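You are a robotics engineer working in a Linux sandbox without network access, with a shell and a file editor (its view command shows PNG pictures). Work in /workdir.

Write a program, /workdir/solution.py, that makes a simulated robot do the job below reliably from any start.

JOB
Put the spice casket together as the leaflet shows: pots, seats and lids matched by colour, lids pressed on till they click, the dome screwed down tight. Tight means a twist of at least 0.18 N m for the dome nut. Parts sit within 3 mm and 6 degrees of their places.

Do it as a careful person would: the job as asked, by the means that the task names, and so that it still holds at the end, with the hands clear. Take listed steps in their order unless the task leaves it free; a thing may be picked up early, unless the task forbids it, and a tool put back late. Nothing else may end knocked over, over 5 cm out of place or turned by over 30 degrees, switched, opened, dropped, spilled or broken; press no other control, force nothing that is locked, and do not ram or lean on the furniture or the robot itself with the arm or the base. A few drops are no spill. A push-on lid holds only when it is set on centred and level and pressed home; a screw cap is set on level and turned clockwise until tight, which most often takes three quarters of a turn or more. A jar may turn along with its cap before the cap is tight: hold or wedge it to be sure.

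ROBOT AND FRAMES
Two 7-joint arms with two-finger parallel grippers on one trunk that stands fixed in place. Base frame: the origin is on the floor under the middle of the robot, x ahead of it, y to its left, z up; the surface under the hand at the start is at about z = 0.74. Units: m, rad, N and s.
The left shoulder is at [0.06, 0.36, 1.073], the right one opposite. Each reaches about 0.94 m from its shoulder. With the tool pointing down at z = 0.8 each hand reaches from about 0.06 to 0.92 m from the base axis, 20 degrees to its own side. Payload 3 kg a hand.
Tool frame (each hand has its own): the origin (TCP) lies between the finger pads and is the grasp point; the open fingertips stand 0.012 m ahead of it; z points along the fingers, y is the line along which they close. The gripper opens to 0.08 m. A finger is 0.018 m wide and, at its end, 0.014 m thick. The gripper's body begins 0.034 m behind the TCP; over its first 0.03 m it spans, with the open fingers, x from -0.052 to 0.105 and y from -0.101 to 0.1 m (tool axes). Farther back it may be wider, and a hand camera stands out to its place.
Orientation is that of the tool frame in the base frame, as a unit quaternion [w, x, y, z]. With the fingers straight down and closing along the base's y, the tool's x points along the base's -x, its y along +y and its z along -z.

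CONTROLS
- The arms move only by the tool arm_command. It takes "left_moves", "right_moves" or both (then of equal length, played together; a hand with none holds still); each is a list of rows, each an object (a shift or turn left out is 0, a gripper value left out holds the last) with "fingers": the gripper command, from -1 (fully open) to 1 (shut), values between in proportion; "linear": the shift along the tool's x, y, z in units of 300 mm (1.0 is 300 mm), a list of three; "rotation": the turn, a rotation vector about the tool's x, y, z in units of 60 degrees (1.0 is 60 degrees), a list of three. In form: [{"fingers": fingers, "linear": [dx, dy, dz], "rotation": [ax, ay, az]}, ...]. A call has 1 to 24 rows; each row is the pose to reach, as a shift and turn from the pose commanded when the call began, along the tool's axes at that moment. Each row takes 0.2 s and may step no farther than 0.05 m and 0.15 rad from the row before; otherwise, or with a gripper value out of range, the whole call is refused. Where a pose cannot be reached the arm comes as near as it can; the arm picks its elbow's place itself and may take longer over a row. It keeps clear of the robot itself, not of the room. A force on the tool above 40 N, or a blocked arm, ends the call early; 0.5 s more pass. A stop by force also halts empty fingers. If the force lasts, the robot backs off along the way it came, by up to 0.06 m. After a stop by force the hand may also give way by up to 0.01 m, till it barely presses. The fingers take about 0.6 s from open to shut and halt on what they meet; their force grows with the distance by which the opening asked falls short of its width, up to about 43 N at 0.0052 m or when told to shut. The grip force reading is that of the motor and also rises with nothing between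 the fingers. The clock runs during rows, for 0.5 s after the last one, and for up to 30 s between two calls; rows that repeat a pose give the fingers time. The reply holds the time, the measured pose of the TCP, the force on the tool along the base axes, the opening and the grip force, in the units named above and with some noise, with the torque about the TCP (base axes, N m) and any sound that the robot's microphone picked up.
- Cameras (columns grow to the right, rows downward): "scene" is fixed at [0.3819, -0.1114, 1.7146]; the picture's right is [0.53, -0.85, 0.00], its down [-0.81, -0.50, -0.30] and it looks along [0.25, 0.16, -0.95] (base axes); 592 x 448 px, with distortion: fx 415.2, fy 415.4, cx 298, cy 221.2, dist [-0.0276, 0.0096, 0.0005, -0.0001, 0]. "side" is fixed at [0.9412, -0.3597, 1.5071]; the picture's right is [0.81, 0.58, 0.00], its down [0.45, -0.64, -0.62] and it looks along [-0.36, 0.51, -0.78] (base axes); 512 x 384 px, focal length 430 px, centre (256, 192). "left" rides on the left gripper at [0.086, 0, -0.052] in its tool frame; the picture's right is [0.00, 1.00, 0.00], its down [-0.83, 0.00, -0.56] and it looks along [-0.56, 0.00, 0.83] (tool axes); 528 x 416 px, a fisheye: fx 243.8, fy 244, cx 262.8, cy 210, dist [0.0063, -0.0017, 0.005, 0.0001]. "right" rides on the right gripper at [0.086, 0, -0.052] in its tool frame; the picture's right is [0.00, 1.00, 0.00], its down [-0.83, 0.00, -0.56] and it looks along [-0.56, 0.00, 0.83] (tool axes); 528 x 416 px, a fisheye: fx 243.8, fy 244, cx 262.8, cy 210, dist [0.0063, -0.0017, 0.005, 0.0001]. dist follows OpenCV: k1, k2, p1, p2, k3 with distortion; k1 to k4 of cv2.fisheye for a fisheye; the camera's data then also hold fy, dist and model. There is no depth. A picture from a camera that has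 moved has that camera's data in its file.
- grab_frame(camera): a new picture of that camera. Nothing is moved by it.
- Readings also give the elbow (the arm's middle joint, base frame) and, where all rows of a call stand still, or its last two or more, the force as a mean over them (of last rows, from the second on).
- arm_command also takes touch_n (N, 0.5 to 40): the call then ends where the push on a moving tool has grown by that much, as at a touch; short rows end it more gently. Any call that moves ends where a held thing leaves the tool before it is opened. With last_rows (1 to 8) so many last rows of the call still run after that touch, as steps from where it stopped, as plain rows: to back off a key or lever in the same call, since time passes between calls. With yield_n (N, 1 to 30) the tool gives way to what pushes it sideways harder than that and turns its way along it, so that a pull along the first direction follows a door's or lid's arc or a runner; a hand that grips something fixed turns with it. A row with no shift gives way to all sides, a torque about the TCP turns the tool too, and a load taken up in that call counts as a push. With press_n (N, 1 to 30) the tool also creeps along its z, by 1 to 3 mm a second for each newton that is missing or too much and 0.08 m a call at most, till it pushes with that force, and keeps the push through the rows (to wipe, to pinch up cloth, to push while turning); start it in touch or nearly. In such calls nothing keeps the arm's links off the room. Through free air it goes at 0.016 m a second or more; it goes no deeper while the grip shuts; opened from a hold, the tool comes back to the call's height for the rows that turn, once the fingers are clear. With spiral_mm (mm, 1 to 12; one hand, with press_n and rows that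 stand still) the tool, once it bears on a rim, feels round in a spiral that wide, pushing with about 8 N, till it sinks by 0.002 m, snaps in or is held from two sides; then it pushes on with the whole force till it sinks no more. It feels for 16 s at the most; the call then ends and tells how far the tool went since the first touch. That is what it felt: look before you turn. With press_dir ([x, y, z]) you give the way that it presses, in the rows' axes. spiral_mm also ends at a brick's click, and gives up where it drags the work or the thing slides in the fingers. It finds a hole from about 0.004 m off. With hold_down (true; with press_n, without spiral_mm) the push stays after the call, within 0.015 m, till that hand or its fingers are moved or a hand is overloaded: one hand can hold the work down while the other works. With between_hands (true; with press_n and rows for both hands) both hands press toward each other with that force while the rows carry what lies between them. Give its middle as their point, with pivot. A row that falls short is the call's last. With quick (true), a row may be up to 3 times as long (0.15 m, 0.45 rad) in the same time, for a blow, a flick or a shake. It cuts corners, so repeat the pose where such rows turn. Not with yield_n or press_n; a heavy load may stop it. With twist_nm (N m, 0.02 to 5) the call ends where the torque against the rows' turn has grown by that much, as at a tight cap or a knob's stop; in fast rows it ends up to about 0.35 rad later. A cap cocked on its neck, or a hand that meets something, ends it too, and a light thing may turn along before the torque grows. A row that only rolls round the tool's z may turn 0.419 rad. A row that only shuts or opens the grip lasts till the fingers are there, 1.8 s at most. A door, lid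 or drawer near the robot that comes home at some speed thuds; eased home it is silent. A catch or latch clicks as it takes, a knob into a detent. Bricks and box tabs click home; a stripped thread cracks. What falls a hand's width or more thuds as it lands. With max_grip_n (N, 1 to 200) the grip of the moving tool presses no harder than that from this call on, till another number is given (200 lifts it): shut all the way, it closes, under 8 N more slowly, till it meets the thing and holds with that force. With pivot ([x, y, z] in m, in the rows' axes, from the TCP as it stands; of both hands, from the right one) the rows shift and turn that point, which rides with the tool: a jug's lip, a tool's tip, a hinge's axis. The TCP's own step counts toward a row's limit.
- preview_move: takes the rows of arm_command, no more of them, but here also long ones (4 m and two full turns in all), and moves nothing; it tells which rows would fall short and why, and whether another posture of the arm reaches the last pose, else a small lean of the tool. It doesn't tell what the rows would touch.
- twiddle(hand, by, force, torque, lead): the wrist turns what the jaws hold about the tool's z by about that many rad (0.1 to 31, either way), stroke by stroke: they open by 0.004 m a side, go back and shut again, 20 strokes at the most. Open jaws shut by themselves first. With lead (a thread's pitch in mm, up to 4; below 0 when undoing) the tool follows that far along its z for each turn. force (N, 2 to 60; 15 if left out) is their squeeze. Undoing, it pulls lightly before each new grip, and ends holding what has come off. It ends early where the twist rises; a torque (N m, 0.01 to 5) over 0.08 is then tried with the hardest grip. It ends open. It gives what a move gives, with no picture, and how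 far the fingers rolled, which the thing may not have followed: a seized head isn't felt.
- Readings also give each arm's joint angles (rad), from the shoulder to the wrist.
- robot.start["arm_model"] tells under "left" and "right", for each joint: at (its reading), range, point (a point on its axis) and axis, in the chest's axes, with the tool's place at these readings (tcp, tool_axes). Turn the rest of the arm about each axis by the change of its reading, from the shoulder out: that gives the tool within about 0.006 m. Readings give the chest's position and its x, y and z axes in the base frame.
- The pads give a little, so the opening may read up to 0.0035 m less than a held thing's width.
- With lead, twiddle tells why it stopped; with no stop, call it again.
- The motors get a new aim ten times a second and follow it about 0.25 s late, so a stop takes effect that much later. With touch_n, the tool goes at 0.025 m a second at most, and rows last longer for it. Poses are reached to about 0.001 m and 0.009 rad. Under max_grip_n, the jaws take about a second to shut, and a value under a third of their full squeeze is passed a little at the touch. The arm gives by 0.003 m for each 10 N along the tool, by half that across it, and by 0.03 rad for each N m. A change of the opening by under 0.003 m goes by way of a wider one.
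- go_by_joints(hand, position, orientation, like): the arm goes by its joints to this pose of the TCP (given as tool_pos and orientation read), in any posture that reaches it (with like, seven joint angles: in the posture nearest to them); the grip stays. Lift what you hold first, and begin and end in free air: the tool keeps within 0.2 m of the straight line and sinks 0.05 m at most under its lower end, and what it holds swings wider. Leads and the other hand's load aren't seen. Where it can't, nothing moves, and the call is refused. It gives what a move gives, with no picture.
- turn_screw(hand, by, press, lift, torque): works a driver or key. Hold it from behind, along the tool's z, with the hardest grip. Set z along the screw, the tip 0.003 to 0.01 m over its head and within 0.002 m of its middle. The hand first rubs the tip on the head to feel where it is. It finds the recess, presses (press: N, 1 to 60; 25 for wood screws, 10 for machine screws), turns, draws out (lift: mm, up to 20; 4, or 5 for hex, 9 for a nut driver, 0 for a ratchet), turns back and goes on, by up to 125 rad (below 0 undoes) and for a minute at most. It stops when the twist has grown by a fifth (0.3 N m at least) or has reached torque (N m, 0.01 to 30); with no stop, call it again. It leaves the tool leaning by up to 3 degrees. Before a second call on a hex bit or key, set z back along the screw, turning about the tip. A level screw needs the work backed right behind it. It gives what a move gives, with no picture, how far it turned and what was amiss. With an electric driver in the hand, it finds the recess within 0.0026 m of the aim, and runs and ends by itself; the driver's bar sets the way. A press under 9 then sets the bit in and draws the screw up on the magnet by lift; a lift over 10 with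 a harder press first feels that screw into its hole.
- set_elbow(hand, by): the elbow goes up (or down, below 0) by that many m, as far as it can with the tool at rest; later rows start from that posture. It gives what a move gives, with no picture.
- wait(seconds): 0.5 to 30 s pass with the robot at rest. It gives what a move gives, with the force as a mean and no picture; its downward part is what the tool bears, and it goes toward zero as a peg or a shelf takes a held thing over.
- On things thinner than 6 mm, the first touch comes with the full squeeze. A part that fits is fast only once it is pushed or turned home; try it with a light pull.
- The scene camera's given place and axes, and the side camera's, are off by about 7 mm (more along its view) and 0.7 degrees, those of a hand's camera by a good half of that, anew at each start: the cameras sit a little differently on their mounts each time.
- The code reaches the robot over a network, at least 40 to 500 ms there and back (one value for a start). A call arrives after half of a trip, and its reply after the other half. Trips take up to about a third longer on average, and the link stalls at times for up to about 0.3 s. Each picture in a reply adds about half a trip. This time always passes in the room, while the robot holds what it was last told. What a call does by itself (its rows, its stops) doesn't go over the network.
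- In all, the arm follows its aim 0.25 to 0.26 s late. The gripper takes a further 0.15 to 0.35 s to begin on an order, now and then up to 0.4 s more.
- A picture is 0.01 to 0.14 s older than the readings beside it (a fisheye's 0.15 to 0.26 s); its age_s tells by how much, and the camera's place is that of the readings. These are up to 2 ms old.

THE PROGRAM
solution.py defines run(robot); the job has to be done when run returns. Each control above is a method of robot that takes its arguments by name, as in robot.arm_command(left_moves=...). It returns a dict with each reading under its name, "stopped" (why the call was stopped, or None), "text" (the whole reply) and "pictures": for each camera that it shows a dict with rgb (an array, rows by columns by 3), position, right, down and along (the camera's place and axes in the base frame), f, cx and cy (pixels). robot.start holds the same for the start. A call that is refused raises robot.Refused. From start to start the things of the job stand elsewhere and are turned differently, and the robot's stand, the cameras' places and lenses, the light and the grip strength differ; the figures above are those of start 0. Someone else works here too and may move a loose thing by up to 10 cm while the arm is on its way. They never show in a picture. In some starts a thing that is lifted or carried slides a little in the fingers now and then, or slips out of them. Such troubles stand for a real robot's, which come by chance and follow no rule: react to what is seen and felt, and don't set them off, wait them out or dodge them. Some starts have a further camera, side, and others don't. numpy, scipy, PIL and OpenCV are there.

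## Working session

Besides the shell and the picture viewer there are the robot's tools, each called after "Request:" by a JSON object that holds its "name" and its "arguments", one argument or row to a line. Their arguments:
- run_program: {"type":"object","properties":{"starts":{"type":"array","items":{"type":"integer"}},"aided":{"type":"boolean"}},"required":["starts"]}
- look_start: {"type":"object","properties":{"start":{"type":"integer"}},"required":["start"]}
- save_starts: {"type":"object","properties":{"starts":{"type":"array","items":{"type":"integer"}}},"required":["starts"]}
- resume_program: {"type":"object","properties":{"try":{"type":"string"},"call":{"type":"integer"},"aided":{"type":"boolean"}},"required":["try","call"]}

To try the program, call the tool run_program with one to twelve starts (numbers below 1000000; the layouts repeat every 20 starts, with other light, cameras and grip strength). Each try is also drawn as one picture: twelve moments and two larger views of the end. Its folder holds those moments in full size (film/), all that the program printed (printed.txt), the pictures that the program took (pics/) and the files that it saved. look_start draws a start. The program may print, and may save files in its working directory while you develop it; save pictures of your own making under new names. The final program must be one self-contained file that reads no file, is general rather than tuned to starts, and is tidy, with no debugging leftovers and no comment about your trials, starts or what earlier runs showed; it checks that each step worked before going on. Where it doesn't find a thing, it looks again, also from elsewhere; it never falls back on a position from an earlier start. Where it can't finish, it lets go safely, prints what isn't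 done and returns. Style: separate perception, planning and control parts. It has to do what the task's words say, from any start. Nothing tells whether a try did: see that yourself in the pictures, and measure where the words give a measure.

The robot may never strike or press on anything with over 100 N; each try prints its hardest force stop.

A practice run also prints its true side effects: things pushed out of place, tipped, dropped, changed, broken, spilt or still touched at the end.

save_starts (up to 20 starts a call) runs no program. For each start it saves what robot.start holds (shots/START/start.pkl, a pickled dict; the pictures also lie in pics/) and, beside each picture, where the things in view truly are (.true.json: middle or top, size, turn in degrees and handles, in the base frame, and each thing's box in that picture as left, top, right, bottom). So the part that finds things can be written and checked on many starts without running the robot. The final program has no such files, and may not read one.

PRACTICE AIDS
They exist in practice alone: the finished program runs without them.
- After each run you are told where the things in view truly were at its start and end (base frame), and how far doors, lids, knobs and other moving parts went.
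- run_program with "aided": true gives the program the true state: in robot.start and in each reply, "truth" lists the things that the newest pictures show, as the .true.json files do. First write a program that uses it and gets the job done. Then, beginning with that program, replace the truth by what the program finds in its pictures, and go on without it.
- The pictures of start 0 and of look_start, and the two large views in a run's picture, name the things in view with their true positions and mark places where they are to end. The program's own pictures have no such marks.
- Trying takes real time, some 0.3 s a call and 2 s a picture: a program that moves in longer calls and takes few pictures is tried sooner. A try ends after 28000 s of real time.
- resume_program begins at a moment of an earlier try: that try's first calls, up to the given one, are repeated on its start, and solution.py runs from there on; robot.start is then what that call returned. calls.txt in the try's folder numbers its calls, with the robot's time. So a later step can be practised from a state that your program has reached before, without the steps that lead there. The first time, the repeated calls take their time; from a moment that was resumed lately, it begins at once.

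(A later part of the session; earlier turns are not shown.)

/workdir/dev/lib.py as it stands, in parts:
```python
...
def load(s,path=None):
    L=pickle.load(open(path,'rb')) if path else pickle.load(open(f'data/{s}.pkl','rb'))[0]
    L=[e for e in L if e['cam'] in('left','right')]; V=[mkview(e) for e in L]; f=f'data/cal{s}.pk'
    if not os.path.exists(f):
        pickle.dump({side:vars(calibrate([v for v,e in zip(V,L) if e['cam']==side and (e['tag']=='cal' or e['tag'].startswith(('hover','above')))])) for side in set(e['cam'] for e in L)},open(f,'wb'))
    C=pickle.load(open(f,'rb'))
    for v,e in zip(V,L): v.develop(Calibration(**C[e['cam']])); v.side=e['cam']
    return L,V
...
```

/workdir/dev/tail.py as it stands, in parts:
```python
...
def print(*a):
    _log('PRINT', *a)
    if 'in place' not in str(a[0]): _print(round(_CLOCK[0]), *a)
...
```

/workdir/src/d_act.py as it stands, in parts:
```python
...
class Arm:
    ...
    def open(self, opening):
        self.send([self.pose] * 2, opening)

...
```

Request:
{"name": "run_program", "arguments": {
  "starts": [111,112,113,114,115,116,117,118,119,120,121,122],
  "aided": true
}}

```text
start 111: the program ran to its end; ended at 778 s after 365 calls; force stops 0; side effects: none; picture: runs/025_start111/film.png
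truly, at the start (base frame, m): casket dish middle [0.565, 0.105, 0.803], turned 167.0 degrees; red spice pot middle [0.8, -0.03, 0.771], turned -90.0 degrees; green spice pot middle [0.561, -0.22, 0.759], turned 104.0 degrees; blue spice pot middle [0.64, -0.03, 0.771], turned -90.0 degrees; white spice pot middle [0.8, -0.106, 0.771], turned -90.0 degrees; engraved dome middle [0.72, 0.292, 0.796], turned -90.0 degrees; red pot lid middle [0.568, -0.15, 0.751], turned 173.0 degrees; green pot lid middle [0.734, -0.01, 0.763], turned -17.0 degrees; blue pot lid middle [0.825, -0.229, 0.759], turned -76.0 degrees; white pot lid middle [0.727, -0.146, 0.763], turned -78.0 degrees; dome nut middle [0.564, -0.091, 0.755], turned 99.0 degrees; tumbler middle [0.625, -0.282, 0.769], turned -90.0 degrees; tumbler middle [0.625, -0.363, 0.769], turned -90.0 degrees; blue work board middle [0.72, 0.08, 0.746], turned -90.0 degrees; tumbler middle [0.706, -0.282, 0.769], turned -90.0 degrees; tumbler middle [0.706, -0.363, 0.769], turned -90.0 degrees
truly, at the end (base frame, m): casket dish middle [0.517, 0.107, 0.795], turned 166.0 degrees; red spice pot middle [0.483, 0.086, 0.764], turned -82.0 degrees; green spice pot middle [0.538, 0.072, 0.764], turned -135.0 degrees; blue spice pot middle [0.552, 0.127, 0.764], turned 150.0 degrees; white spice pot middle [0.496, 0.141, 0.764], turned -142.0 degrees; engraved dome middle [0.517, 0.108, 0.795], turned -88.0 degrees; red pot lid middle [0.483, 0.086, 0.789], turned -164.0 degrees; green pot lid middle [0.538, 0.072, 0.789], turned 90.0 degrees; blue pot lid middle [0.552, 0.127, 0.789], turned -176.0 degrees; white pot lid middle [0.496, 0.141, 0.789], turned -130.0 degrees; dome nut middle [0.517, 0.107, 0.855],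 turned 92.0 degrees; brown carton left bottom flap middle [0.438, -0.59, 0.748], turned to 0.0 degrees (shut 90.0, open 0.0); brown carton front bottom flap middle [0.434, -0.62, 0.742], turned to 0.0 degrees (shut 90.0, open 0.0); brown carton left wall middle [0.515, -0.59, 0.748], turned to 2.0 degrees (shut 90.0, open 0.0); brown carton middle [0.515, -0.62, 0.742], turned -90.0 degrees; tumbler middle [0.625, -0.444, 0.769], turned -90.0 degrees
truly, parts that move: brown carton left bottom flap turns from 90 (shut) to 0 (open) degrees: 0 at the start, 0 to 0 on the way, 0 at the end; brown carton front bottom flap turns from 90 (shut) to 0 (open) degrees: 0 at the start, 0 to 0 on the way, 0 at the end; brown carton left wall turns from 90 (shut) to 0 (open) degrees: 2 at the start, 2 to 2 on the way, 2 at the end
778 the casket is assembled
fitted 10 clock 778.2 cpu 61

start 112: the program ran to its end; ended at 1025 s after 581 calls; force stops 0; side effects: none; picture: runs/025_start112/film.png
truly, at the start (base frame, m): casket dish middle [0.561, 0.26, 0.803], turned -171.0 degrees; red spice pot middle [0.8, 0.12, 0.771], turned -90.0 degrees; green spice pot middle [0.586, -0.036, 0.766], turned 116.0 degrees; blue spice pot middle [0.573, 0.108, 0.759], turned -25.0 degrees; white spice pot middle [0.812, 0.017, 0.771], turned -91.0 degrees; engraved dome middle [0.72, 0.442, 0.796], turned -90.0 degrees; red pot lid middle [0.64, 0.044, 0.763], turned -90.0 degrees; green pot lid middle [0.708, 0.144, 0.763], turned 47.0 degrees; blue pot lid middle [0.795, -0.114, 0.751], turned 94.0 degrees; white pot lid middle [0.72, 0.044, 0.763], turned -90.0 degrees; dome nut middle [0.693, -0.042, 0.767], turned 64.0 degrees; tumbler middle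 [0.625, -0.213, 0.769], turned -90.0 degrees; tumbler middle [0.625, -0.132, 0.769], turned -90.0 degrees; tumbler middle [0.706, -0.213, 0.769], turned -90.0 degrees; tumbler middle [0.706, -0.132, 0.769], turned -90.0 degrees; tumbler middle [0.625, -0.294, 0.769], turned -90.0 degrees
truly, at the end (base frame, m): casket dish middle [0.517, 0.256, 0.795], turned -168.0 degrees; red spice pot middle [0.495, 0.222, 0.764], turned -26.0 degrees; green spice pot middle [0.551, 0.234, 0.764], turned 19.0 degrees; blue spice pot middle [0.539, 0.289, 0.764], turned 14.0 degrees; white spice pot middle [0.484, 0.278, 0.764], turned -113.0 degrees; engraved dome middle [0.516, 0.256, 0.795], turned -86.0 degrees; red pot lid middle [0.495, 0.222, 0.789], turned 144.0 degrees; green pot lid middle [0.551, 0.234, 0.789], turned 44.0 degrees; blue pot lid middle [0.539, 0.289, 0.789], turned 137.0 degrees; white pot lid middle [0.484, 0.278, 0.789], turned 68.0 degrees; dome nut middle [0.517, 0.256, 0.855], turned 52.0 degrees; brown carton left bottom flap middle [0.438, -0.44, 0.748], turned to 0.0 degrees (shut 90.0, open 0.0); brown carton front bottom flap middle [0.434, -0.47, 0.742], turned to 0.0 degrees (shut 90.0, open 0.0); brown carton back bottom flap middle [0.434, -0.61, 0.751], turned to 0.0 degrees (shut 90.0, open 0.0); brown carton left wall middle [0.515, -0.44, 0.748], turned to 2.0 degrees (shut 90.0, open 0.0); brown carton middle [0.515, -0.47, 0.742], turned -90.0 degrees
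truly, parts that move: brown carton left bottom flap turns from 90 (shut) to 0 (open) degrees: 0 at the start, 0 to 0 on the way, 0 at the end; brown carton front bottom flap turns from 90 (shut) to 0 (open) degrees: 0 at the start, 0 to 0 on the way, 0 at the end; brown carton back bottom flap turns from 90 (shut) to 0 (open) degrees: 0 at the start, 0 to 0 on the way, 0 at the end; brown carton left wall turns from 90 (shut) to 0 (open) degrees: 2 at the start, 2 to 2 on the way, 2 at the end; brown carton left top flap turns from 90 (shut) to 0 (open) degrees: 0 at the start, 0 to 0 on the way, 0 at the end
200 trouble: the left arm was stopped: stopped in row 15 (left hand): the held thing left the tool; the commanded pose is now the measured one
409 trouble: the left arm was stopped: stopped in row 10 (left hand): the held thing left the tool; the commanded pose is now the measured one
510 trouble: the blue lid has slipped from the fingers
600 trouble: the fingers did not close on the nut
624 trouble: the left arm was stopped: stopped in row 7 (left hand): the held thing left the tool; the commanded pose is now the measured one
647 trouble: the nut has slipped from the fingers
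1025 the casket is assembled
fitted 10 clock 1025.1 cpu 116

start 113: the program ran to its end; ended at 767 s after 377 calls; force stops 0; side effects: none; picture: runs/025_start113/film.png
truly, at the start (base frame, m): casket dish middle [0.62, 0.155, 0.807], turned -90.0 degrees; red spice pot middle [0.7, 0.02, 0.771], turned -90.0 degrees; green spice pot middle [0.507, -0.16, 0.771], turned 19.0 degrees; blue spice pot middle [0.474, -0.04, 0.759], turned -58.0 degrees; white spice pot middle [0.7, -0.056, 0.771], turned -90.0 degrees; engraved dome middle [0.62, 0.342, 0.796], turned -90.0 degrees; red pot lid middle [0.54, -0.056, 0.763], turned -90.0 degrees; green pot lid middle [0.62, 0.02, 0.763], turned -90.0 degrees; blue pot lid middle [0.654, -0.155, 0.763], turned -40.0 degrees; white pot lid middle [0.62, -0.056, 0.763], turned -90.0 degrees; dome nut middle [0.754, -0.133, 0.755], turned -95.0 degrees; blue work board middle [0.62, 0.13, 0.746], turned -90.0 degrees; casket leaflet middle [0.881, 0.139, 0.873], turned -98.0 degrees; tumbler middle [0.606, -0.232, 0.769], turned -90.0 degrees; tumbler middle [0.525, -0.232, 0.769], turned -90.0 degrees; tumbler middle [0.606, -0.313, 0.769], turned -90.0 degrees
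truly, at the end (base frame, m): casket dish middle [0.618, 0.156, 0.807], turned -92.0 degrees; red spice pot middle [0.646, 0.127, 0.776], turned -128.0 degrees; green spice pot middle [0.648, 0.183, 0.776], turned -43.0 degrees; blue spice pot middle [0.592, 0.185, 0.776], turned 76.0 degrees; white spice pot middle [0.589, 0.129, 0.776], turned 73.0 degrees; engraved dome middle [0.619, 0.156, 0.807], turned -92.0 degrees; red pot lid middle [0.646, 0.127, 0.801], turned -129.0 degrees; green pot lid middle [0.648, 0.183, 0.801], turned -92.0 degrees; blue pot lid middle [0.592, 0.185, 0.801], turned 85.0 degrees; white pot lid middle [0.589, 0.129, 0.801], turned 132.0 degrees; dome nut middle [0.618, 0.156, 0.867], turned -133.0 degrees; brown carton left wall middle [0.415, -0.54, 0.748], turned to 2.0 degrees (shut 90.0, open 0.0); brown carton left bottom flap middle [0.338, -0.54, 0.748], turned to 0.0 degrees (shut 90.0, open 0.0); brown carton middle [0.415, -0.57, 0.742], turned -90.0 degrees; brown carton left top flap middle [0.493, -0.54, 0.748], turned to 0.0 degrees (shut 90.0, open 0.0); brown carton front bottom flap middle [0.334, -0.57, 0.742], turned to 0.0 degrees (shut 90.0, open 0.0)
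truly, parts that move: brown carton left wall turns from 90 (shut) to 0 (open) degrees: 2 at the start, 2 to 2 on the way, 2 at the end; brown carton left bottom flap turns from 90 (shut) to 0 (open) degrees: 0 at the start, 0 to 0 on the way, 0 at the end; brown carton left top flap turns from 90 (shut) to 0 (open) degrees: 0 at the start, 0 to 0 on the way, 0 at the end; brown carton front bottom flap turns from 90 (shut) to 0 (open) degrees: 0 at the start, 0 to 0 on the way, 0 at the end
767 the casket is assembled
fitted 10 clock 766.8 cpu 65

start 114: the program ran to its end; ended at 703 s after 352 calls; force stops 0; side effects: none; picture: runs/025_start114/film.png
truly, at the start (base frame, m): casket dish middle [0.67, 0.155, 0.807], turned -90.0 degrees; red spice pot middle [0.75, 0.02, 0.771], turned -90.0 degrees; green spice pot middle [0.594, -0.092, 0.771], turned -27.0 degrees; blue spice pot middle [0.528, 0.099, 0.765], turned -108.0 degrees; white spice pot middle [0.75, -0.056, 0.771], turned -90.0 degrees; engraved dome middle [0.67, 0.342, 0.796], turned -90.0 degrees; red pot lid middle [0.577, -0.018, 0.763], turned -171.0 degrees; green pot lid middle [0.67, 0.02, 0.763], turned -90.0 degrees; blue pot lid middle [0.733, -0.139, 0.763], turned -13.0 degrees; white pot lid middle [0.67, -0.056, 0.763], turned -90.0 degrees; dome nut middle [0.492, -0.107, 0.755], turned -109.0 degrees; tumbler middle [0.575, -0.232, 0.769], turned -90.0 degrees; tumbler middle [0.575, -0.313, 0.769], turned -90.0 degrees; tumbler middle [0.656, -0.232, 0.769], turned -90.0 degrees; blue work board middle [0.67, 0.13, 0.746], turned -90.0 degrees; tumbler middle [0.656, -0.313, 0.769], turned -90.0 degrees
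truly, at the end (base frame, m): casket dish middle [0.663, 0.152, 0.807], turned -93.0 degrees; red spice pot middle [0.69, 0.123, 0.776], turned 43.0 degrees; green spice pot middle [0.693, 0.178, 0.776], turned -23.0 degrees; blue spice pot middle [0.637, 0.182, 0.776], turned 52.0 degrees; white spice pot middle [0.633, 0.126, 0.776], turned -88.0 degrees; engraved dome middle [0.663, 0.152, 0.807], turned -92.0 degrees; red pot lid middle [0.69, 0.123, 0.801], turned 156.0 degrees; green pot lid middle [0.693, 0.178, 0.801], turned -93.0 degrees; blue pot lid middle [0.637, 0.182, 0.801], turned -121.0 degrees; white pot lid middle [0.633, 0.126, 0.801], turned -85.0 degrees; dome nut middle [0.663, 0.152, 0.867], turned -125.0 degrees; brown carton left bottom flap middle [0.388, -0.54, 0.748], turned to 0.0 degrees (shut 90.0, open 0.0); brown carton left wall middle [0.465, -0.54, 0.748], turned to 2.0 degrees (shut 90.0, open 0.0); brown carton front bottom flap middle [0.384, -0.57, 0.742], turned to 0.0 degrees (shut 90.0, open 0.0); brown carton middle [0.465, -0.57, 0.742], turned -90.0 degrees; brown carton left top flap middle [0.542, -0.54, 0.748], turned to 0.0 degrees (shut 90.0, open 0.0)
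truly, parts that move: brown carton left bottom flap turns from 90 (shut) to 0 (open) degrees: 0 at the start, 0 to 0 on the way, 0 at the end; brown carton left wall turns from 90 (shut) to 0 (open) degrees: 2 at the start, 2 to 2 on the way, 2 at the end; brown carton front bottom flap turns from 90 (shut) to 0 (open) degrees: 0 at the start, 0 to 0 on the way, 0 at the end; brown carton left top flap turns from 90 (shut) to 0 (open) degrees: 0 at the start, 0 to 0 on the way, 0 at the end
703 the casket is assembled
fitted 10 clock 702.8 cpu 76

start 115: the program ran to its end; ended at 848 s after 388 calls; force stops 0; side effects: none; picture: runs/025_start115/film.png
truly, at the start (base frame, m): casket dish middle [0.62, 0.205, 0.807], turned -90.0 degrees; red spice pot middle [0.7, 0.07, 0.771], turned -90.0 degrees; green spice pot middle [0.556, -0.099, 0.771], turned 26.0 degrees; blue spice pot middle [0.472, 0.104, 0.759], turned 149.0 degrees; white spice pot middle [0.7, -0.006, 0.771], turned -90.0 degrees; engraved dome middle [0.62, 0.392, 0.796], turned -90.0 degrees; red pot lid middle [0.446, -0.038, 0.751], turned 82.0 degrees; green pot lid middle [0.603, 0.066, 0.763], turned -150.0 degrees; blue pot lid middle [0.7, -0.082, 0.763], turned -90.0 degrees; white pot lid middle [0.612, -0.01, 0.763], turned 20.0 degrees; dome nut middle [0.663, -0.179, 0.755], turned 74.0 degrees; tumbler middle [0.525, -0.263, 0.769], turned -90.0 degrees; tumbler middle [0.525, -0.182, 0.769], turned -90.0 degrees; tumbler middle [0.606, -0.263, 0.769], turned -90.0 degrees; tumbler middle [0.606, -0.182, 0.769], turned -90.0 degrees; tumbler middle [0.525, -0.344, 0.769], turned -90.0 degrees
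truly, at the end (base frame, m): casket dish middle [0.619, 0.205, 0.807], turned -90.0 degrees; red spice pot middle [0.647, 0.177, 0.776], turned -128.0 degrees; green spice pot middle [0.647, 0.233, 0.776], turned 153.0 degrees; blue spice pot middle [0.591, 0.233, 0.776], turned -74.0 degrees; white spice pot middle [0.591, 0.177, 0.776], turned 76.0 degrees; engraved dome middle [0.619, 0.205, 0.807], turned -90.0 degrees; red pot lid middle [0.647, 0.177, 0.801], turned 60.0 degrees; green pot lid middle [0.647, 0.233, 0.801], turned -150.0 degrees; blue pot lid middle [0.591, 0.233, 0.801], turned -83.0 degrees; white pot lid middle [0.591, 0.177, 0.801], turned -109.0 degrees; dome nut middle [0.619, 0.205, 0.867], turned 53.0 degrees; brown carton left wall middle [0.415, -0.49, 0.748], turned to 2.0 degrees (shut 90.0, open 0.0); brown carton left bottom flap middle [0.338, -0.49, 0.748], turned to 0.0 degrees (shut 90.0, open 0.0); brown carton middle [0.415, -0.52, 0.742], turned -90.0 degrees; brown carton left top flap middle [0.492, -0.49, 0.748], turned to 0.0 degrees (shut 90.0, open 0.0); brown carton front bottom flap middle [0.334, -0.52, 0.742], turned to 0.0 degrees (shut 90.0, open 0.0)
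truly, parts that move: brown carton left wall turns from 90 (shut) to 0 (open) degrees: 2 at the start, 2 to 2 on the way, 2 at the end; brown carton left bottom flap turns from 90 (shut) to 0 (open) degrees: 0 at the start, 0 to 0 on the way, 0 at the end; brown carton left top flap turns from 90 (shut) to 0 (open) degrees: 0 at the start, 0 to 0 on the way, 0 at the end; brown carton front bottom flap turns from 90 (shut) to 0 (open) degrees: 0 at the start, 0 to 0 on the way, 0 at the end
847 the casket is assembled
fitted 10 clock 847.4 cpu 80

start 116: the program ran to its end; ended at 751 s after 389 calls; force stops 0; side effects: none; picture: runs/025_start116/film.png
truly, at the start (base frame, m): casket dish middle [0.72, 0.105, 0.807], turned -90.0 degrees; red spice pot middle [0.8, -0.03, 0.771], turned -90.0 degrees; green spice pot middle [0.621, -0.21, 0.771], turned 0.0 degrees; blue spice pot middle [0.555, 0.042, 0.759], turned -45.0 degrees; white spice pot middle [0.8, -0.106, 0.771], turned -90.0 degrees; engraved dome middle [0.72, 0.292, 0.796], turned -90.0 degrees; red pot lid middle [0.631, -0.079, 0.763], turned -59.0 degrees; green pot lid middle [0.72, -0.03, 0.763], turned -90.0 degrees; blue pot lid middle [0.8, -0.182, 0.763], turned -90.0 degrees; white pot lid middle [0.72, -0.106, 0.763], turned -90.0 degrees; dome nut middle [0.858, -0.245, 0.755], turned -163.0 degrees; tumbler middle [0.625, -0.282, 0.769], turned -90.0 degrees; tumbler middle [0.625, -0.363, 0.769], turned -90.0 degrees; tumbler middle [0.625, -0.444, 0.769], turned -90.0 degrees; tumbler middle [0.706, -0.282, 0.769], turned -90.0 degrees; tumbler middle [0.706, -0.363, 0.769], turned -90.0 degrees
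truly, at the end (base frame, m): casket dish middle [0.719, 0.106, 0.807], turned -90.0 degrees; red spice pot middle [0.747, 0.078, 0.776], turned -92.0 degrees; green spice pot middle [0.746, 0.135, 0.776], turned -67.0 degrees; blue spice pot middle [0.69, 0.135, 0.776], turned -120.0 degrees; white spice pot middle [0.69, 0.079, 0.776], turned -92.0 degrees; engraved dome middle [0.718, 0.108, 0.807], turned -30.0 degrees; red pot lid middle [0.747, 0.078, 0.801], turned -82.0 degrees; green pot lid middle [0.746, 0.135, 0.801], turned -89.0 degrees; blue pot lid middle [0.69, 0.135, 0.801], turned -53.0 degrees; white pot lid middle [0.69, 0.079, 0.801], turned 127.0 degrees; dome nut middle [0.719, 0.106, 0.867], turned 105.0 degrees; brown carton left bottom flap middle [0.438, -0.59, 0.748], turned to 0.0 degrees (shut 90.0, open 0.0); brown carton front bottom flap middle [0.434, -0.62, 0.742], turned to 0.0 degrees (shut 90.0, open 0.0); brown carton left wall middle [0.515, -0.59, 0.748], turned to 2.0 degrees (shut 90.0, open 0.0); brown carton middle [0.515, -0.62, 0.742], turned -90.0 degrees; tumbler middle [0.625, -0.444, 0.769], turned -90.0 degrees
truly, parts that move: brown carton left bottom flap turns from 90 (shut) to 0 (open) degrees: 0 at the start, 0 to 0 on the way, 0 at the end; brown carton front bottom flap turns from 90 (shut) to 0 (open) degrees: 0 at the start, 0 to 0 on the way, 0 at the end; brown carton left wall turns from 90 (shut) to 0 (open) degrees: 2 at the start, 2 to 2 on the way, 2 at the end; brown carton left top flap turns from 90 (shut) to 0 (open) degrees: 0 at the start, 0 to 0 on the way, 0 at the end
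751 the casket is assembled
fitted 10 clock 750.9 cpu 75

start 117: the program ran to its end; ended at 891 s after 477 calls; force stops 0; side effects: none; picture: runs/025_start117/film.png
truly, at the start (base frame, m): casket dish middle [0.546, 0.163, 0.807], turned -88.0 degrees; red spice pot middle [0.692, 0.049, 0.771], turned -156.0 degrees; green spice pot middle [0.45, -0.083, 0.759], turned 101.0 degrees; blue spice pot middle [0.484, 0.041, 0.766], turned 68.0 degrees; white spice pot middle [0.7, -0.056, 0.771], turned -90.0 degrees; engraved dome middle [0.62, 0.342, 0.796], turned -90.0 degrees; red pot lid middle [0.516, -0.06, 0.763], turned 2.0 degrees; green pot lid middle [0.605, 0.005, 0.763], turned -78.0 degrees; blue pot lid middle [0.696, -0.164, 0.763], turned -107.0 degrees; white pot lid middle [0.62, -0.056, 0.763], turned -90.0 degrees; dome nut middle [0.483, -0.172, 0.755], turned -60.0 degrees; tumbler middle [0.525, -0.313, 0.769], turned -90.0 degrees; tumbler middle [0.525, -0.232, 0.769], turned -90.0 degrees; tumbler middle [0.606, -0.313, 0.769], turned -90.0 degrees; tumbler middle [0.525, -0.394, 0.769], turned -90.0 degrees; tumbler middle [0.606, -0.232, 0.769], turned -90.0 degrees
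truly, at the end (base frame, m): casket dish middle [0.546, 0.163, 0.807], turned -89.0 degrees; red spice pot middle [0.576, 0.136, 0.776], turned -152.0 degrees; green spice pot middle [0.574, 0.191, 0.776], turned -141.0 degrees; blue spice pot middle [0.518, 0.191, 0.776], turned -59.0 degrees; white spice pot middle [0.519, 0.134, 0.776], turned 112.0 degrees; engraved dome middle [0.547, 0.163, 0.807], turned -88.0 degrees; red pot lid middle [0.576, 0.136, 0.801], turned -138.0 degrees; green pot lid middle [0.574, 0.191, 0.801], turned -76.0 degrees; blue pot lid middle [0.518, 0.191, 0.801], turned 21.0 degrees; white pot lid middle [0.519, 0.134, 0.801], turned 31.0 degrees; dome nut middle [0.546, 0.163, 0.867], turned -73.0 degrees; brown carton left wall middle [0.415, -0.54, 0.748], turned to 2.0 degrees (shut 90.0, open 0.0); brown carton left bottom flap middle [0.338, -0.54, 0.748], turned to 0.0 degrees (shut 90.0, open 0.0); brown carton middle [0.415, -0.57, 0.742], turned -90.0 degrees; brown carton left top flap middle [0.493, -0.54, 0.748], turned to 0.0 degrees (shut 90.0, open 0.0); brown carton front bottom flap middle [0.334, -0.57, 0.742], turned to 0.0 degrees (shut 90.0, open 0.0)
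truly, parts that move: brown carton left wall turns from 90 (shut) to 0 (open) degrees: 2 at the start, 2 to 2 on the way, 2 at the end; brown carton left bottom flap turns from 90 (shut) to 0 (open) degrees: 0 at the start, 0 to 0 on the way, 0 at the end; brown carton left top flap turns from 90 (shut) to 0 (open) degrees: 0 at the start, 0 to 0 on the way, 0 at the end; brown carton front bottom flap turns from 90 (shut) to 0 (open) degrees: 0 at the start, 0 to 0 on the way, 0 at the end; brown carton front top flap turns from 90 (shut) to 0 (open) degrees: 0 at the start, 0 to 0 on the way, 0 at the end
170 trouble: the right arm was stopped: stopped in row 7 (right hand): the held thing left the tool; the commanded pose is now the measured one
197 trouble: the left arm was stopped: stopped in row 15 (left hand): the held thing left the tool; the commanded pose is now the measured one
258 trouble: the right arm was stopped: stopped in row 7 (right hand): the held thing left the tool; the commanded pose is now the measured one
284 trouble: the right arm was stopped: stopped in row 10 (right hand): the held thing left the tool; the commanded pose is now the measured one
546 trouble: the right arm was stopped: stopped in row 10 (right hand): the held thing left the tool; the commanded pose is now the measured one
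891 the casket is assembled
fitted 10 clock 891.0 cpu 95

start 118: the program ran to its end; ended at 861 s after 430 calls; force stops 0; side effects: none; picture: runs/025_start118/film.png
truly, at the start (base frame, m): casket dish middle [0.618, 0.235, 0.807], turned -1.0 degrees; red spice pot middle [0.7, 0.12, 0.771], turned -90.0 degrees; green spice pot middle [0.477, -0.063, 0.765], turned -118.0 degrees; blue spice pot middle [0.51, 0.115, 0.771], turned -85.0 degrees; white spice pot middle [0.7, 0.044, 0.771], turned -90.0 degrees; engraved dome middle [0.62, 0.442, 0.796], turned -90.0 degrees; red pot lid middle [0.54, 0.044, 0.763], turned -90.0 degrees; green pot lid middle [0.62, 0.12, 0.763], turned -90.0 degrees; blue pot lid middle [0.751, -0.04, 0.759], turned -56.0 degrees; white pot lid middle [0.62, 0.044, 0.763], turned -90.0 degrees; dome nut middle [0.448, 0.093, 0.755], turned -178.0 degrees; tumbler middle [0.525, -0.213, 0.769], turned -90.0 degrees; tumbler middle [0.525, -0.132, 0.769], turned -90.0 degrees; tumbler middle [0.606, -0.213, 0.769], turned -90.0 degrees; tumbler middle [0.525, -0.294, 0.769], turned -90.0 degrees; tumbler middle [0.606, -0.132, 0.769], turned -90.0 degrees
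truly, at the end (base frame, m): casket dish middle [0.616, 0.241, 0.807], turned -1.0 degrees; red spice pot middle [0.644, 0.268, 0.776], turned -24.0 degrees; green spice pot middle [0.588, 0.269, 0.776], turned 25.0 degrees; blue spice pot middle [0.587, 0.213, 0.776], turned 147.0 degrees; white spice pot middle [0.643, 0.212, 0.776], turned -171.0 degrees; engraved dome middle [0.616, 0.241, 0.807], turned -91.0 degrees; red pot lid middle [0.644, 0.268, 0.801], turned -67.0 degrees; green pot lid middle [0.588, 0.269, 0.801], turned 10.0 degrees; white pot lid middle [0.643, 0.212, 0.801], turned -114.0 degrees; dome nut middle [0.616, 0.24, 0.867], turned 165.0 degrees; brown carton left wall middle [0.415, -0.44, 0.748], turned to 2.0 degrees (shut 90.0, open 0.0); brown carton middle [0.415, -0.47, 0.742], turned -90.0 degrees; brown carton left bottom flap middle [0.338, -0.44, 0.748], turned to 0.0 degrees (shut 90.0, open 0.0); brown carton front bottom flap middle [0.334, -0.47, 0.742], turned to 0.0 degrees (shut 90.0, open 0.0); brown carton back wall middle [0.415, -0.61, 0.751], turned to 178.0 degrees (shut 90.0, open 0.0); brown carton left top flap middle [0.492, -0.44, 0.748], turned to 0.0 degrees (shut 90.0, open 0.0)
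truly, parts that move: brown carton left wall turns from 90 (shut) to 0 (open) degrees: 2 at the start, 2 to 2 on the way, 2 at the end; brown carton left bottom flap turns from 90 (shut) to 0 (open) degrees: 0 at the start, 0 to 0 on the way, 0 at the end; brown carton front bottom flap turns from 90 (shut) to 0 (open) degrees: 0 at the start, 0 to 0 on the way, 0 at the end; brown carton back wall turns from 90 (shut) to 0 (open) degrees: 178 at the start, 178 to 178 on the way, 178 at the end; brown carton left top flap turns from 90 (shut) to 0 (open) degrees: 0 at the start, 0 to 0 on the way, 0 at the end
351 trouble: the left arm was stopped: stopped in row 8 (left hand): the held thing left the tool; the commanded pose is now the measured one
861 the casket is assembled
fitted 10 clock 861.3 cpu 125

start 119: the program ran to its end; ended at 708 s after 361 calls; force stops 0; side effects: none; picture: runs/025_start119/film.png
truly, at the start (base frame, m): casket dish middle [0.67, 0.155, 0.807], turned -90.0 degrees; red spice pot middle [0.75, 0.02, 0.771], turned -90.0 degrees; green spice pot middle [0.498, -0.132, 0.759], turned -20.0 degrees; blue spice pot middle [0.517, 0.037, 0.759], turned -142.0 degrees; white spice pot middle [0.769, -0.06, 0.771], turned 164.0 degrees; engraved dome middle [0.67, 0.342, 0.796], turned -90.0 degrees; red pot lid middle [0.573, -0.067, 0.763], turned -40.0 degrees; green pot lid middle [0.67, 0.02, 0.763], turned -90.0 degrees; blue pot lid middle [0.746, -0.18, 0.759], turned -20.0 degrees; white pot lid middle [0.686, -0.044, 0.763], turned 164.0 degrees; dome nut middle [0.588, -0.131, 0.767], turned 53.0 degrees; tumbler middle [0.575, -0.232, 0.769], turned -90.0 degrees; tumbler middle [0.575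, -0.313, 0.769], turned -90.0 degrees; tumbler middle [0.656, -0.232, 0.769], turned -90.0 degrees; tumbler middle [0.656, -0.313, 0.769], turned -90.0 degrees; tumbler middle [0.575, -0.394, 0.769], turned -90.0 degrees
truly, at the end (base frame, m): casket dish middle [0.67, 0.156, 0.807], turned -90.0 degrees; red spice pot middle [0.698, 0.128, 0.776], turned 74.0 degrees; green spice pot middle [0.698, 0.184, 0.776], turned -148.0 degrees; blue spice pot middle [0.642, 0.184, 0.776], turned -7.0 degrees; white spice pot middle [0.641, 0.128, 0.776], turned -151.0 degrees; engraved dome middle [0.669, 0.156, 0.807], turned -68.0 degrees; red pot lid middle [0.698, 0.128, 0.801], turned -19.0 degrees; green pot lid middle [0.698, 0.184, 0.801], turned -7.0 degrees; blue pot lid middle [0.642, 0.184, 0.801], turned 88.0 degrees; white pot lid middle [0.641, 0.128, 0.801], turned 44.0 degrees; dome nut middle [0.67, 0.156, 0.867], turned 39.0 degrees; brown carton left bottom flap middle [0.388, -0.54, 0.748], turned to 0.0 degrees (shut 90.0, open 0.0); brown carton left wall middle [0.465, -0.54, 0.748], turned to 2.0 degrees (shut 90.0, open 0.0); brown carton front bottom flap middle [0.384, -0.57, 0.742], turned to 0.0 degrees (shut 90.0, open 0.0); brown carton middle [0.465, -0.57, 0.742], turned -90.0 degrees; brown carton left top flap middle [0.543, -0.54, 0.748], turned to 0.0 degrees (shut 90.0, open 0.0)
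truly, parts that move: brown carton left bottom flap turns from 90 (shut) to 0 (open) degrees: 0 at the start, 0 to 0 on the way, 0 at the end; brown carton left wall turns from 90 (shut) to 0 (open) degrees: 2 at the start, 2 to 2 on the way, 2 at the end; brown carton front bottom flap turns from 90 (shut) to 0 (open) degrees: 0 at the start, 0 to 0 on the way, 0 at the end; brown carton left top flap turns from 90 (shut) to 0 (open) degrees: 0 at the start, 0 to 0 on the way, 0 at the end
708 the casket is assembled
fitted 10 clock 707.5 cpu 63

start 120: the program ran to its end; ended at 659 s after 337 calls; force stops 0; side effects: none; picture: runs/025_start120/film.png
truly, at the start (base frame, m): casket dish middle [0.682, 0.192, 0.807], turned -90.0 degrees; red spice pot middle [0.762, 0.057, 0.771], turned -90.0 degrees; green spice pot middle [0.533, -0.064, 0.759], turned -45.0 degrees; blue spice pot middle [0.538, 0.097, 0.759], turned -157.0 degrees; white spice pot middle [0.762, -0.019, 0.771], turned -90.0 degrees; engraved dome middle [0.683, 0.379, 0.796], turned -90.0 degrees; red pot lid middle [0.602, -0.019, 0.763], turned -90.0 degrees; green pot lid middle [0.682, 0.057, 0.763], turned -90.0 degrees; blue pot lid middle [0.787, -0.124, 0.763], turned 96.0 degrees; white pot lid middle [0.682, -0.019, 0.763], turned -90.0 degrees; dome nut middle [0.713, -0.18, 0.755], turned -70.0 degrees; tumbler middle [0.575, -0.263, 0.769], turned -90.0 degrees; tumbler middle [0.575, -0.182, 0.769], turned -90.0 degrees; tumbler middle [0.575, -0.344, 0.769], turned -90.0 degrees; tumbler middle [0.656, -0.263, 0.769], turned -90.0 degrees; tumbler middle [0.656, -0.182, 0.769], turned -90.0 degrees
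truly, at the end (base frame, m): casket dish middle [0.637, 0.159, 0.807], turned -92.0 degrees; red spice pot middle [0.664, 0.13, 0.776], turned -25.0 degrees; green spice pot middle [0.666, 0.186, 0.776], turned -151.0 degrees; blue spice pot middle [0.61, 0.187, 0.776], turned -9.0 degrees; white spice pot middle [0.609, 0.131, 0.776], turned -25.0 degrees; engraved dome middle [0.638, 0.159, 0.807], turned -92.0 degrees; red pot lid middle [0.664, 0.13, 0.801], turned -115.0 degrees; green pot lid middle [0.666, 0.186, 0.801], turned -9.0 degrees; blue pot lid middle [0.61, 0.187, 0.801], turned 93.0 degrees; white pot lid middle [0.609, 0.131, 0.801], turned 141.0 degrees; dome nut middle [0.637, 0.159, 0.867], turned -88.0 degrees; brown carton left bottom flap middle [0.388, -0.49, 0.748], turned to 0.0 degrees (shut 90.0, open 0.0); brown carton left wall middle [0.465, -0.49, 0.748], turned to 2.0 degrees (shut 90.0, open 0.0); brown carton front bottom flap middle [0.384, -0.52, 0.742], turned to 0.0 degrees (shut 90.0, open 0.0); brown carton middle [0.465, -0.52, 0.742], turned -90.0 degrees; brown carton left top flap middle [0.543, -0.49, 0.748], turned to 0.0 degrees (shut 90.0, open 0.0)
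truly, parts that move: brown carton left bottom flap turns from 90 (shut) to 0 (open) degrees: 0 at the start, 0 to 0 on the way, 0 at the end; brown carton left wall turns from 90 (shut) to 0 (open) degrees: 2 at the start, 2 to 2 on the way, 2 at the end; brown carton front bottom flap turns from 90 (shut) to 0 (open) degrees: 0 at the start, 0 to 0 on the way, 0 at the end; brown carton left top flap turns from 90 (shut) to 0 (open) degrees: 0 at the start, 0 to 0 on the way, 0 at the end
659 the casket is assembled
fitted 10 clock 659.2 cpu 76

start 121: the program ran to its end; ended at 730 s after 351 calls; force stops 0; side effects: none; picture: runs/025_start121/film.png
truly, at the start (base frame, m): casket dish middle [0.617, 0.094, 0.807], turned -89.0 degrees; red spice pot middle [0.711, -0.028, 0.771], turned 73.0 degrees; green spice pot middle [0.469, -0.197, 0.759], turned 146.0 degrees; blue spice pot middle [0.485, -0.005, 0.766], turned 159.0 degrees; white spice pot middle [0.7, -0.116, 0.771], turned -89.0 degrees; engraved dome middle [0.615, 0.281, 0.796], turned -89.0 degrees; red pot lid middle [0.541, -0.177, 0.763], turned 93.0 degrees; green pot lid middle [0.622, -0.057, 0.763], turned 172.0 degrees; blue pot lid middle [0.701, -0.192, 0.763], turned -89.0 degrees; white pot lid middle [0.604, -0.131, 0.763], turned -166.0 degrees; dome nut middle [0.509, -0.104, 0.767], turned -18.0 degrees; blue work board middle [0.618, 0.069, 0.746], turned -89.0 degrees; tumbler middle [0.606, -0.363, 0.769], turned -90.0 degrees; tumbler middle [0.525, -0.363, 0.769], turned -90.0 degrees; tumbler middle [0.606, -0.444, 0.769], turned -90.0 degrees; tumbler middle [0.525, -0.444, 0.769], turned -90.0 degrees
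truly, at the end (base frame, m): casket dish middle [0.617, 0.094, 0.807], turned -89.0 degrees; red spice pot middle [0.645, 0.066, 0.776], turned -151.0 degrees; green spice pot middle [0.644, 0.122, 0.776], turned 30.0 degrees; blue spice pot middle [0.588, 0.121, 0.776], turned -95.0 degrees; white spice pot middle [0.588, 0.065, 0.776], turned 74.0 degrees; engraved dome middle [0.617, 0.094, 0.807], turned -88.0 degrees; red pot lid middle [0.645, 0.066, 0.801], turned 108.0 degrees; green pot lid middle [0.644, 0.122, 0.801], turned 172.0 degrees; blue pot lid middle [0.588, 0.121, 0.801], turned 25.0 degrees; white pot lid middle [0.588, 0.065, 0.801], turned 58.0 degrees; dome nut middle [0.617, 0.094, 0.867], turned -24.0 degrees; tumbler middle [0.525, -0.444, 0.769], turned -90.0 degrees; brown carton left wall middle [0.415, -0.59, 0.748], turned to 2.0 degrees (shut 90.0, open 0.0); brown carton left bottom flap middle [0.338, -0.59, 0.748], turned to 0.0 degrees (shut 90.0, open 0.0); brown carton left top flap middle [0.493, -0.59, 0.748], turned to 0.0 degrees (shut 90.0, open 0.0); brown carton middle [0.415, -0.62, 0.742], turned -90.0 degrees
truly, parts that move: brown carton left wall turns from 90 (shut) to 0 (open) degrees: 2 at the start, 2 to 2 on the way, 2 at the end; brown carton left bottom flap turns from 90 (shut) to 0 (open) degrees: 0 at the start, 0 to 0 on the way, 0 at the end; brown carton left top flap turns from 90 (shut) to 0 (open) degrees: 0 at the start, 0 to 0 on the way, 0 at the end
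730 the casket is assembled
fitted 10 clock 730.3 cpu 91

start 122: the program ran to its end; ended at 745 s after 403 calls; force stops 0; side effects: none; picture: runs/025_start122/film.png
truly, at the start (base frame, m): casket dish middle [0.586, 0.242, 0.807], turned -3.0 degrees; red spice pot middle [0.737, 0.162, 0.771], turned 140.0 degrees; green spice pot middle [0.57, -0.034, 0.771], turned -113.0 degrees; blue spice pot middle [0.508, 0.105, 0.759], turned 139.0 degrees; white spice pot middle [0.77, 0.033, 0.771], turned -147.0 degrees; engraved dome middle [0.67, 0.442, 0.796], turned -90.0 degrees; red pot lid middle [0.497, 0.035, 0.751], turned 178.0 degrees; green pot lid middle [0.67, 0.12, 0.763], turned -90.0 degrees; blue pot lid middle [0.713, -0.033, 0.763], turned -88.0 degrees; white pot lid middle [0.67, 0.044, 0.763], turned -90.0 degrees; dome nut middle [0.756, -0.097, 0.755], turned -71.0 degrees; blue work board middle [0.67, 0.23, 0.746], turned -90.0 degrees; tumbler middle [0.575, -0.213, 0.769], turned -90.0 degrees; tumbler middle [0.575, -0.132, 0.769], turned -90.0 degrees; tumbler middle [0.575, -0.294, 0.769], turned -90.0 degrees; tumbler middle [0.656, -0.213, 0.769], turned -90.0 degrees
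truly, at the end (base frame, m): casket dish middle [0.586, 0.242, 0.807], turned -3.0 degrees; red spice pot middle [0.616, 0.268, 0.776], turned 144.0 degrees; green spice pot middle [0.56, 0.272, 0.776], turned 100.0 degrees; blue spice pot middle [0.556, 0.215, 0.776], turned -1.0 degrees; white spice pot middle [0.613, 0.212, 0.776], turned 1.0 degrees; engraved dome middle [0.587, 0.242, 0.807], turned -93.0 degrees; red pot lid middle [0.616, 0.268, 0.801], turned -177.0 degrees; green pot lid middle [0.56, 0.272, 0.801], turned 169.0 degrees; blue pot lid middle [0.556, 0.215, 0.801], turned -136.0 degrees; white pot lid middle [0.613, 0.212, 0.801], turned -131.0 degrees; dome nut middle [0.586, 0.242, 0.867], turned -89.0 degrees; brown carton left bottom flap middle [0.388, -0.44, 0.748], turned to 0.0 degrees (shut 90.0, open 0.0); brown carton front bottom flap middle [0.384, -0.47, 0.742], turned to 0.0 degrees (shut 90.0, open 0.0); brown carton left wall middle [0.465, -0.44, 0.748], turned to 2.0 degrees (shut 90.0, open 0.0); brown carton middle [0.465, -0.47, 0.742], turned -90.0 degrees; brown carton back bottom flap middle [0.384, -0.61, 0.751], turned to 0.0 degrees (shut 90.0, open 0.0)
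truly, parts that move: brown carton left bottom flap turns from 90 (shut) to 0 (open) degrees: 0 at the start, 0 to 0 on the way, 0 at the end; brown carton front bottom flap turns from 90 (shut) to 0 (open) degrees: 0 at the start, 0 to 0 on the way, 0 at the end; brown carton left wall turns from 90 (shut) to 0 (open) degrees: 2 at the start, 2 to 2 on the way, 2 at the end; brown carton back bottom flap turns from 90 (shut) to 0 (open) degrees: 0 at the start, 0 to 0 on the way, 0 at the end; brown carton back wall turns from 90 (shut) to 0 (open) degrees: 178 at the start, 178 to 178 on the way, 178 at the end; brown carton back top flap turns from 90 (shut) to 0 (open) degrees: 0 at the start, 0 to 0 on the way, 0 at the end
268 trouble: the left arm was stopped: stopped in row 8 (left hand): the held thing left the tool; the commanded pose is now the measured one
343 trouble: the left arm was stopped: stopped in row 8 (left hand): the held thing left the tool; the commanded pose is now the measured one
745 the casket is assembled
fitted 10 clock 744.8 cpu 67
```

```bash
cd /workdir && echo == 118 && grep -E "blue lid|PRINT|snap" runs/025_start118/log.txt | cut -c1-190 | tail -n 40; echo == 120; grep -E "SEE dish|TAKE dish" runs/025_start120/log.txt | cut -c1-150 | head -n 12; echo == 116; grep -E "FITTED dome|FITTED nut|LOWER dome|LOWER nut|HEIGHT" runs/025_start116/log.txt | cut -c1-190 | tail -n 12; cat > /tmp/p.py <<'E'
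import pickle,glob,numpy as np
for d in sorted(glob.glob('runs/025_start*')):
    L=pickle.load(open(d+'/log.pkl','rb')); T={}
    for i,e in enumerate(L):
        for t in e['truth']: T[t['name']]=(i,t)
    c=lambda n:np.array(T[n][1]['centre'])
    print(d[-3:],len(L),'dome off',np.round(np.hypot(*(c('engraved dome')-c('casket dish'))[:2])*1000,1),'tilt',T['engraved dome'][1]['tilt'],[ (T[k+' pot lid'][0],round((c(k+' pot lid')-c(k+' spice pot'))[2]*1000)) for k in('red','green','blue','white')])
E
python /tmp/p.py
```

```text
== 118
  82.4 MISSING ['blue lid']
 120.6 SEE blue lid [ 542.8 -226.5  758.4] tilt 24.2 sup 0.56 | err [-208.2 -186.5   -0.6] true tilt 32 (#77)
 153.7 PRINT blue pot: in place
 215.0 PRINT white pot: in place
 244.4 PRINT red pot: in place
 257.2 SEE blue lid [ 589.2 -289.7  760.2] tilt 25.1 sup 0.64 | err [-161.8 -249.7    1.2] true tilt 31 (#157)
 303.1 PRINT green pot: in place
 330.7   #202 l 10r [ 0.  0. 14.] [0 0 0] {'touch_n': 12.0} -> [644.  210.8 812. ] F [-0.1, -0.1, 1.1] Tz 0.01 w 12.6 20.9 q [ 0.6 -0.6  0.7  0.2] heard: snap STOP the force on the tool chan
 336.3 PRINT white lid: in place
 350.8 PRINT trouble: the left arm was stopped: stopped in row 8 (left hand): the held thing left the tool; the commanded pose is now the measured one
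 381.7   #241 l 10r [ 0.1  0.  14. ] [0 0 0] {'touch_n': 12.0} -> [646.8 268.2 810.9] F [0.3, -0.2, -0.5] Tz 0.02 w 12.8 21.0 q [ 0.4 -0.4  0.6  0.8] heard: snap STOP the force on the tool c
 387.2 PRINT red lid: in place
 427.7   #267 l 2r [0. 0. 0.] [0 0 0] {'press_n': 8.0, 'spiral_mm': 4.0} -> [590.4 266.7 811.4] F [-0.4, 1.4, 0.7] Tz 0.01 w 12.8 20.7 q [ 1.  -1.1  0.9 -2.6] the left tool went since the fi
 433.4 PRINT green lid: in place
 457.2 FITTED blue lid [586.7 212.8 799.7] tilt 0.0 sup 0.04 | err [-164.3  252.8   40.7] true tilt 31 (#286) off home [-0.2  0.3  0. ]
 457.2 SEE blue lid [800.1 247.7 749. ] tilt 146.1 sup 0.54 | err [ 49.1 287.7 -10. ] true tilt 31 (#286)
 481.5 FITTED blue lid [586.6 213.  799.7] tilt 0.0 sup 0.07 | err [-164.4  253.    40.7] true tilt 31 (#298) off home [-0.2  0.5  0. ]
 481.5 SEE blue lid [793.6 259.2 750.7] tilt 148.2 sup 0.53 | err [ 42.6 299.2  -8.3] true tilt 31 (#298)
 504.3 FITTED blue lid [586.7 212.4 799.7] tilt 0.0 sup 0.01 | err [-164.3  252.4   40.7] true tilt 31 (#310) off home [-0.2 -0.   0. ]
 504.3 SEE blue lid [751.5 -44.  756.8] tilt 34.2 sup 0.62 | err [ 0.5 -4.  -2.2] true tilt 31 (#310)
 504.3 TAKE blue lid right cost 5.8 direct False pitch -0.55 z [-0.6  1.6 -9.9] cpu 116
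 534.3 SEE blue lid [750.8 -40.6 759. ] tilt 30.2 sup 0.76 | err [-0.2 -0.6 -0. ] true tilt 31 (#322)
 543.4 GRIP blue lid [677.6  -9.7 789.5] tilt 0.3 sup 0.76 | err [-1.4  0.3  0.5] true tilt 1 (#329) moved [ 0. -0.  0.] [ 0.  0. -0.] foot [-13.9  -0.   23.6] pitch 31.5
 551.6 SEE blue lid [679.4  -8.6 762.8] tilt 0.0 sup 0.68 | err [-0.6 -0.6 -0.2] true tilt 0 (#336)
 551.6 TAKE blue lid left cost 1.2 direct True pitch -0.00 z [  0.   0. -10.] cpu 117
 565.6 SEE blue lid [681.7  -8.  762.8] tilt 0.0 sup 0.67 | err [ 1.7 -0.  -0.2] true tilt 0 (#343)
 578.2 GRIP blue lid [586.2 212.9 888. ] tilt 0.2 sup 0.85 | err [-0.8 -1.1 -1. ] true tilt 1 (#351) moved [ 0.   0.  -0.1] [0. 0. 0.] foot [ 0.9  0.  23.7] pitch -0.0
 578.2 LOWER blue lid offset [ 0. -0.  0.]
 588.1   #358 l 10r [ 0.  -0.1 14. ] [0 0 0] {'touch_n': 12.0} -> [586.  211.  810.5] F [-0.4, 0.4, 0.1] Tz 0.02 w 12.9 21.7 q [ 0.8 -0.8  0.6 -1.6] heard: snap STOP the force on the tool ch
 593.6 FITTED blue lid [587.9 211.9 799.7] tilt 0.0 sup 0.85 | err [-0.1 -1.1 -1.3] true tilt 0 (#364) off home [ 0.6  0.  -0. ]
 593.6 PRINT blue lid: in place
 626.8 PRINT dome: in place
 856.7 PRINT nut: in place
 861.3 PRINT the casket is assembled
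== 120
  78.9 SEE dish [636.6 158.2 806.2] tilt 0.0 sup 0.71 | err [ 0.6  0.2 -0.8] true tilt 0 (#72)
 139.9 SEE dish [636.3 158.6 806.2] tilt 0.0 sup 0.93 | err [ 0.3  0.6 -0.8] true tilt 0 (#87)
 153.2 SEE dish [636.4 158.5 806.2] tilt 0.0 sup 0.88 | err [ 0.4  0.5 -0.8] true tilt 0 (#98)
 175.9 SEE dish [636.1 158.6 806.2] tilt 0.0 sup 0.91 | err [ 0.1  0.6 -0.8] true tilt 0 (#111)
 188.1 SEE dish [636.2 158.4 806.2] tilt 0.0 sup 0.86 | err [ 0.2  0.4 -0.8] true tilt 0 (#121)
 204.5 SEE dish [636.7 158.4 806.2] tilt 0.0 sup 0.85 | err [ 0.7  0.4 -0.8] true tilt 0 (#132)
 217.6 SEE dish [636.7 158.2 806.2] tilt 0.0 sup 0.82 | err [ 0.7  0.2 -0.8] true tilt 0 (#143)
 236.9 SEE dish [636.5 158.3 806.2] tilt 0.0 sup 0.83 | err [ 0.5  0.3 -0.8] true tilt 0 (#155)
 250.6 SEE dish [636.8 158.4 806.2] tilt 0.0 sup 0.77 | err [ 0.8  0.4 -0.8] true tilt 0 (#166)
 270.7 SEE dish [636.8 158.6 806.2] tilt 0.0 sup 0.89 | err [ 0.8  0.6 -0.8] true tilt 0 (#178)
 284.5 SEE dish [637.  158.4 806.2] tilt 0.0 sup 0.86 | err [ 1.   0.4 -0.8] true tilt 0 (#189)
 302.4 SEE dish [636.4 158.3 806.2] tilt 0.0 sup 0.80 | err [ 0.4  0.3 -0.8] true tilt 0 (#201)
== 116
 416.4 HEIGHT 1.5
 447.8 LOWER dome offset [0. 0. 0.]
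 454.6 HEIGHT 16.1
 456.7 HEIGHT 2.2
 456.7 HEIGHT 2.2
 461.9 FITTED dome [719.1 107.3 808.6] tilt 0.7 sup 1.06 | err [-0.9  0.3  1.6] true tilt 0 (#323) off home [0.  0.1 0. ]
 527.8 LOWER nut offset [0. 0. 0.]
 532.7 HEIGHT 6.5
 532.7 HEIGHT 6.5
 532.7 HEIGHT 6.5
 737.2 HEIGHT 0.8
 745.0 FITTED nut [720.2 108.  871.3] tilt 1.0 sup 0.71 | err [1.2 2.  4.3] true tilt 0 (#387) off home [1.3 0.8 4. ]
111 54 dome off 1.0 tilt 0 [(53, 25), (53, 25), (53, 25), (53, 25)]
112 97 dome off 1.0 tilt 0 [(96, 25), (96, 25), (96, 25), (96, 25)]
113 54 dome off 1.0 tilt 0 [(53, 25), (53, 25), (53, 25), (53, 25)]
114 52 dome off 0.0 tilt 0 [(51, 25), (51, 25), (51, 25), (51, 25)]
115 56 dome off 0.0 tilt 0 [(55, 25), (55, 25), (55, 25), (55, 25)]
116 58 dome off 2.2 tilt 0 [(57, 25), (57, 25), (57, 25), (57, 25)]
117 73 dome off 1.0 tilt 0 [(72, 25), (72, 25), (72, 25), (72, 25)]
118 65 dome off 0.0 tilt 0 [(64, 25), (64, 25), (64, 25), (64, 25)]
119 51 dome off 1.0 tilt 0 [(50, 25), (50, 25), (50, 25), (50, 25)]
120 48 dome off 1.0 tilt 0 [(47, 25), (47, 25), (47, 25), (47, 25)]
121 52 dome off 0.0 tilt 0 [(51, 25), (51, 25), (51, 25), (51, 25)]
122 57 dome off 1.0 tilt 0 [(56, 25), (56, 25), (56, 25), (56, 25)]
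```

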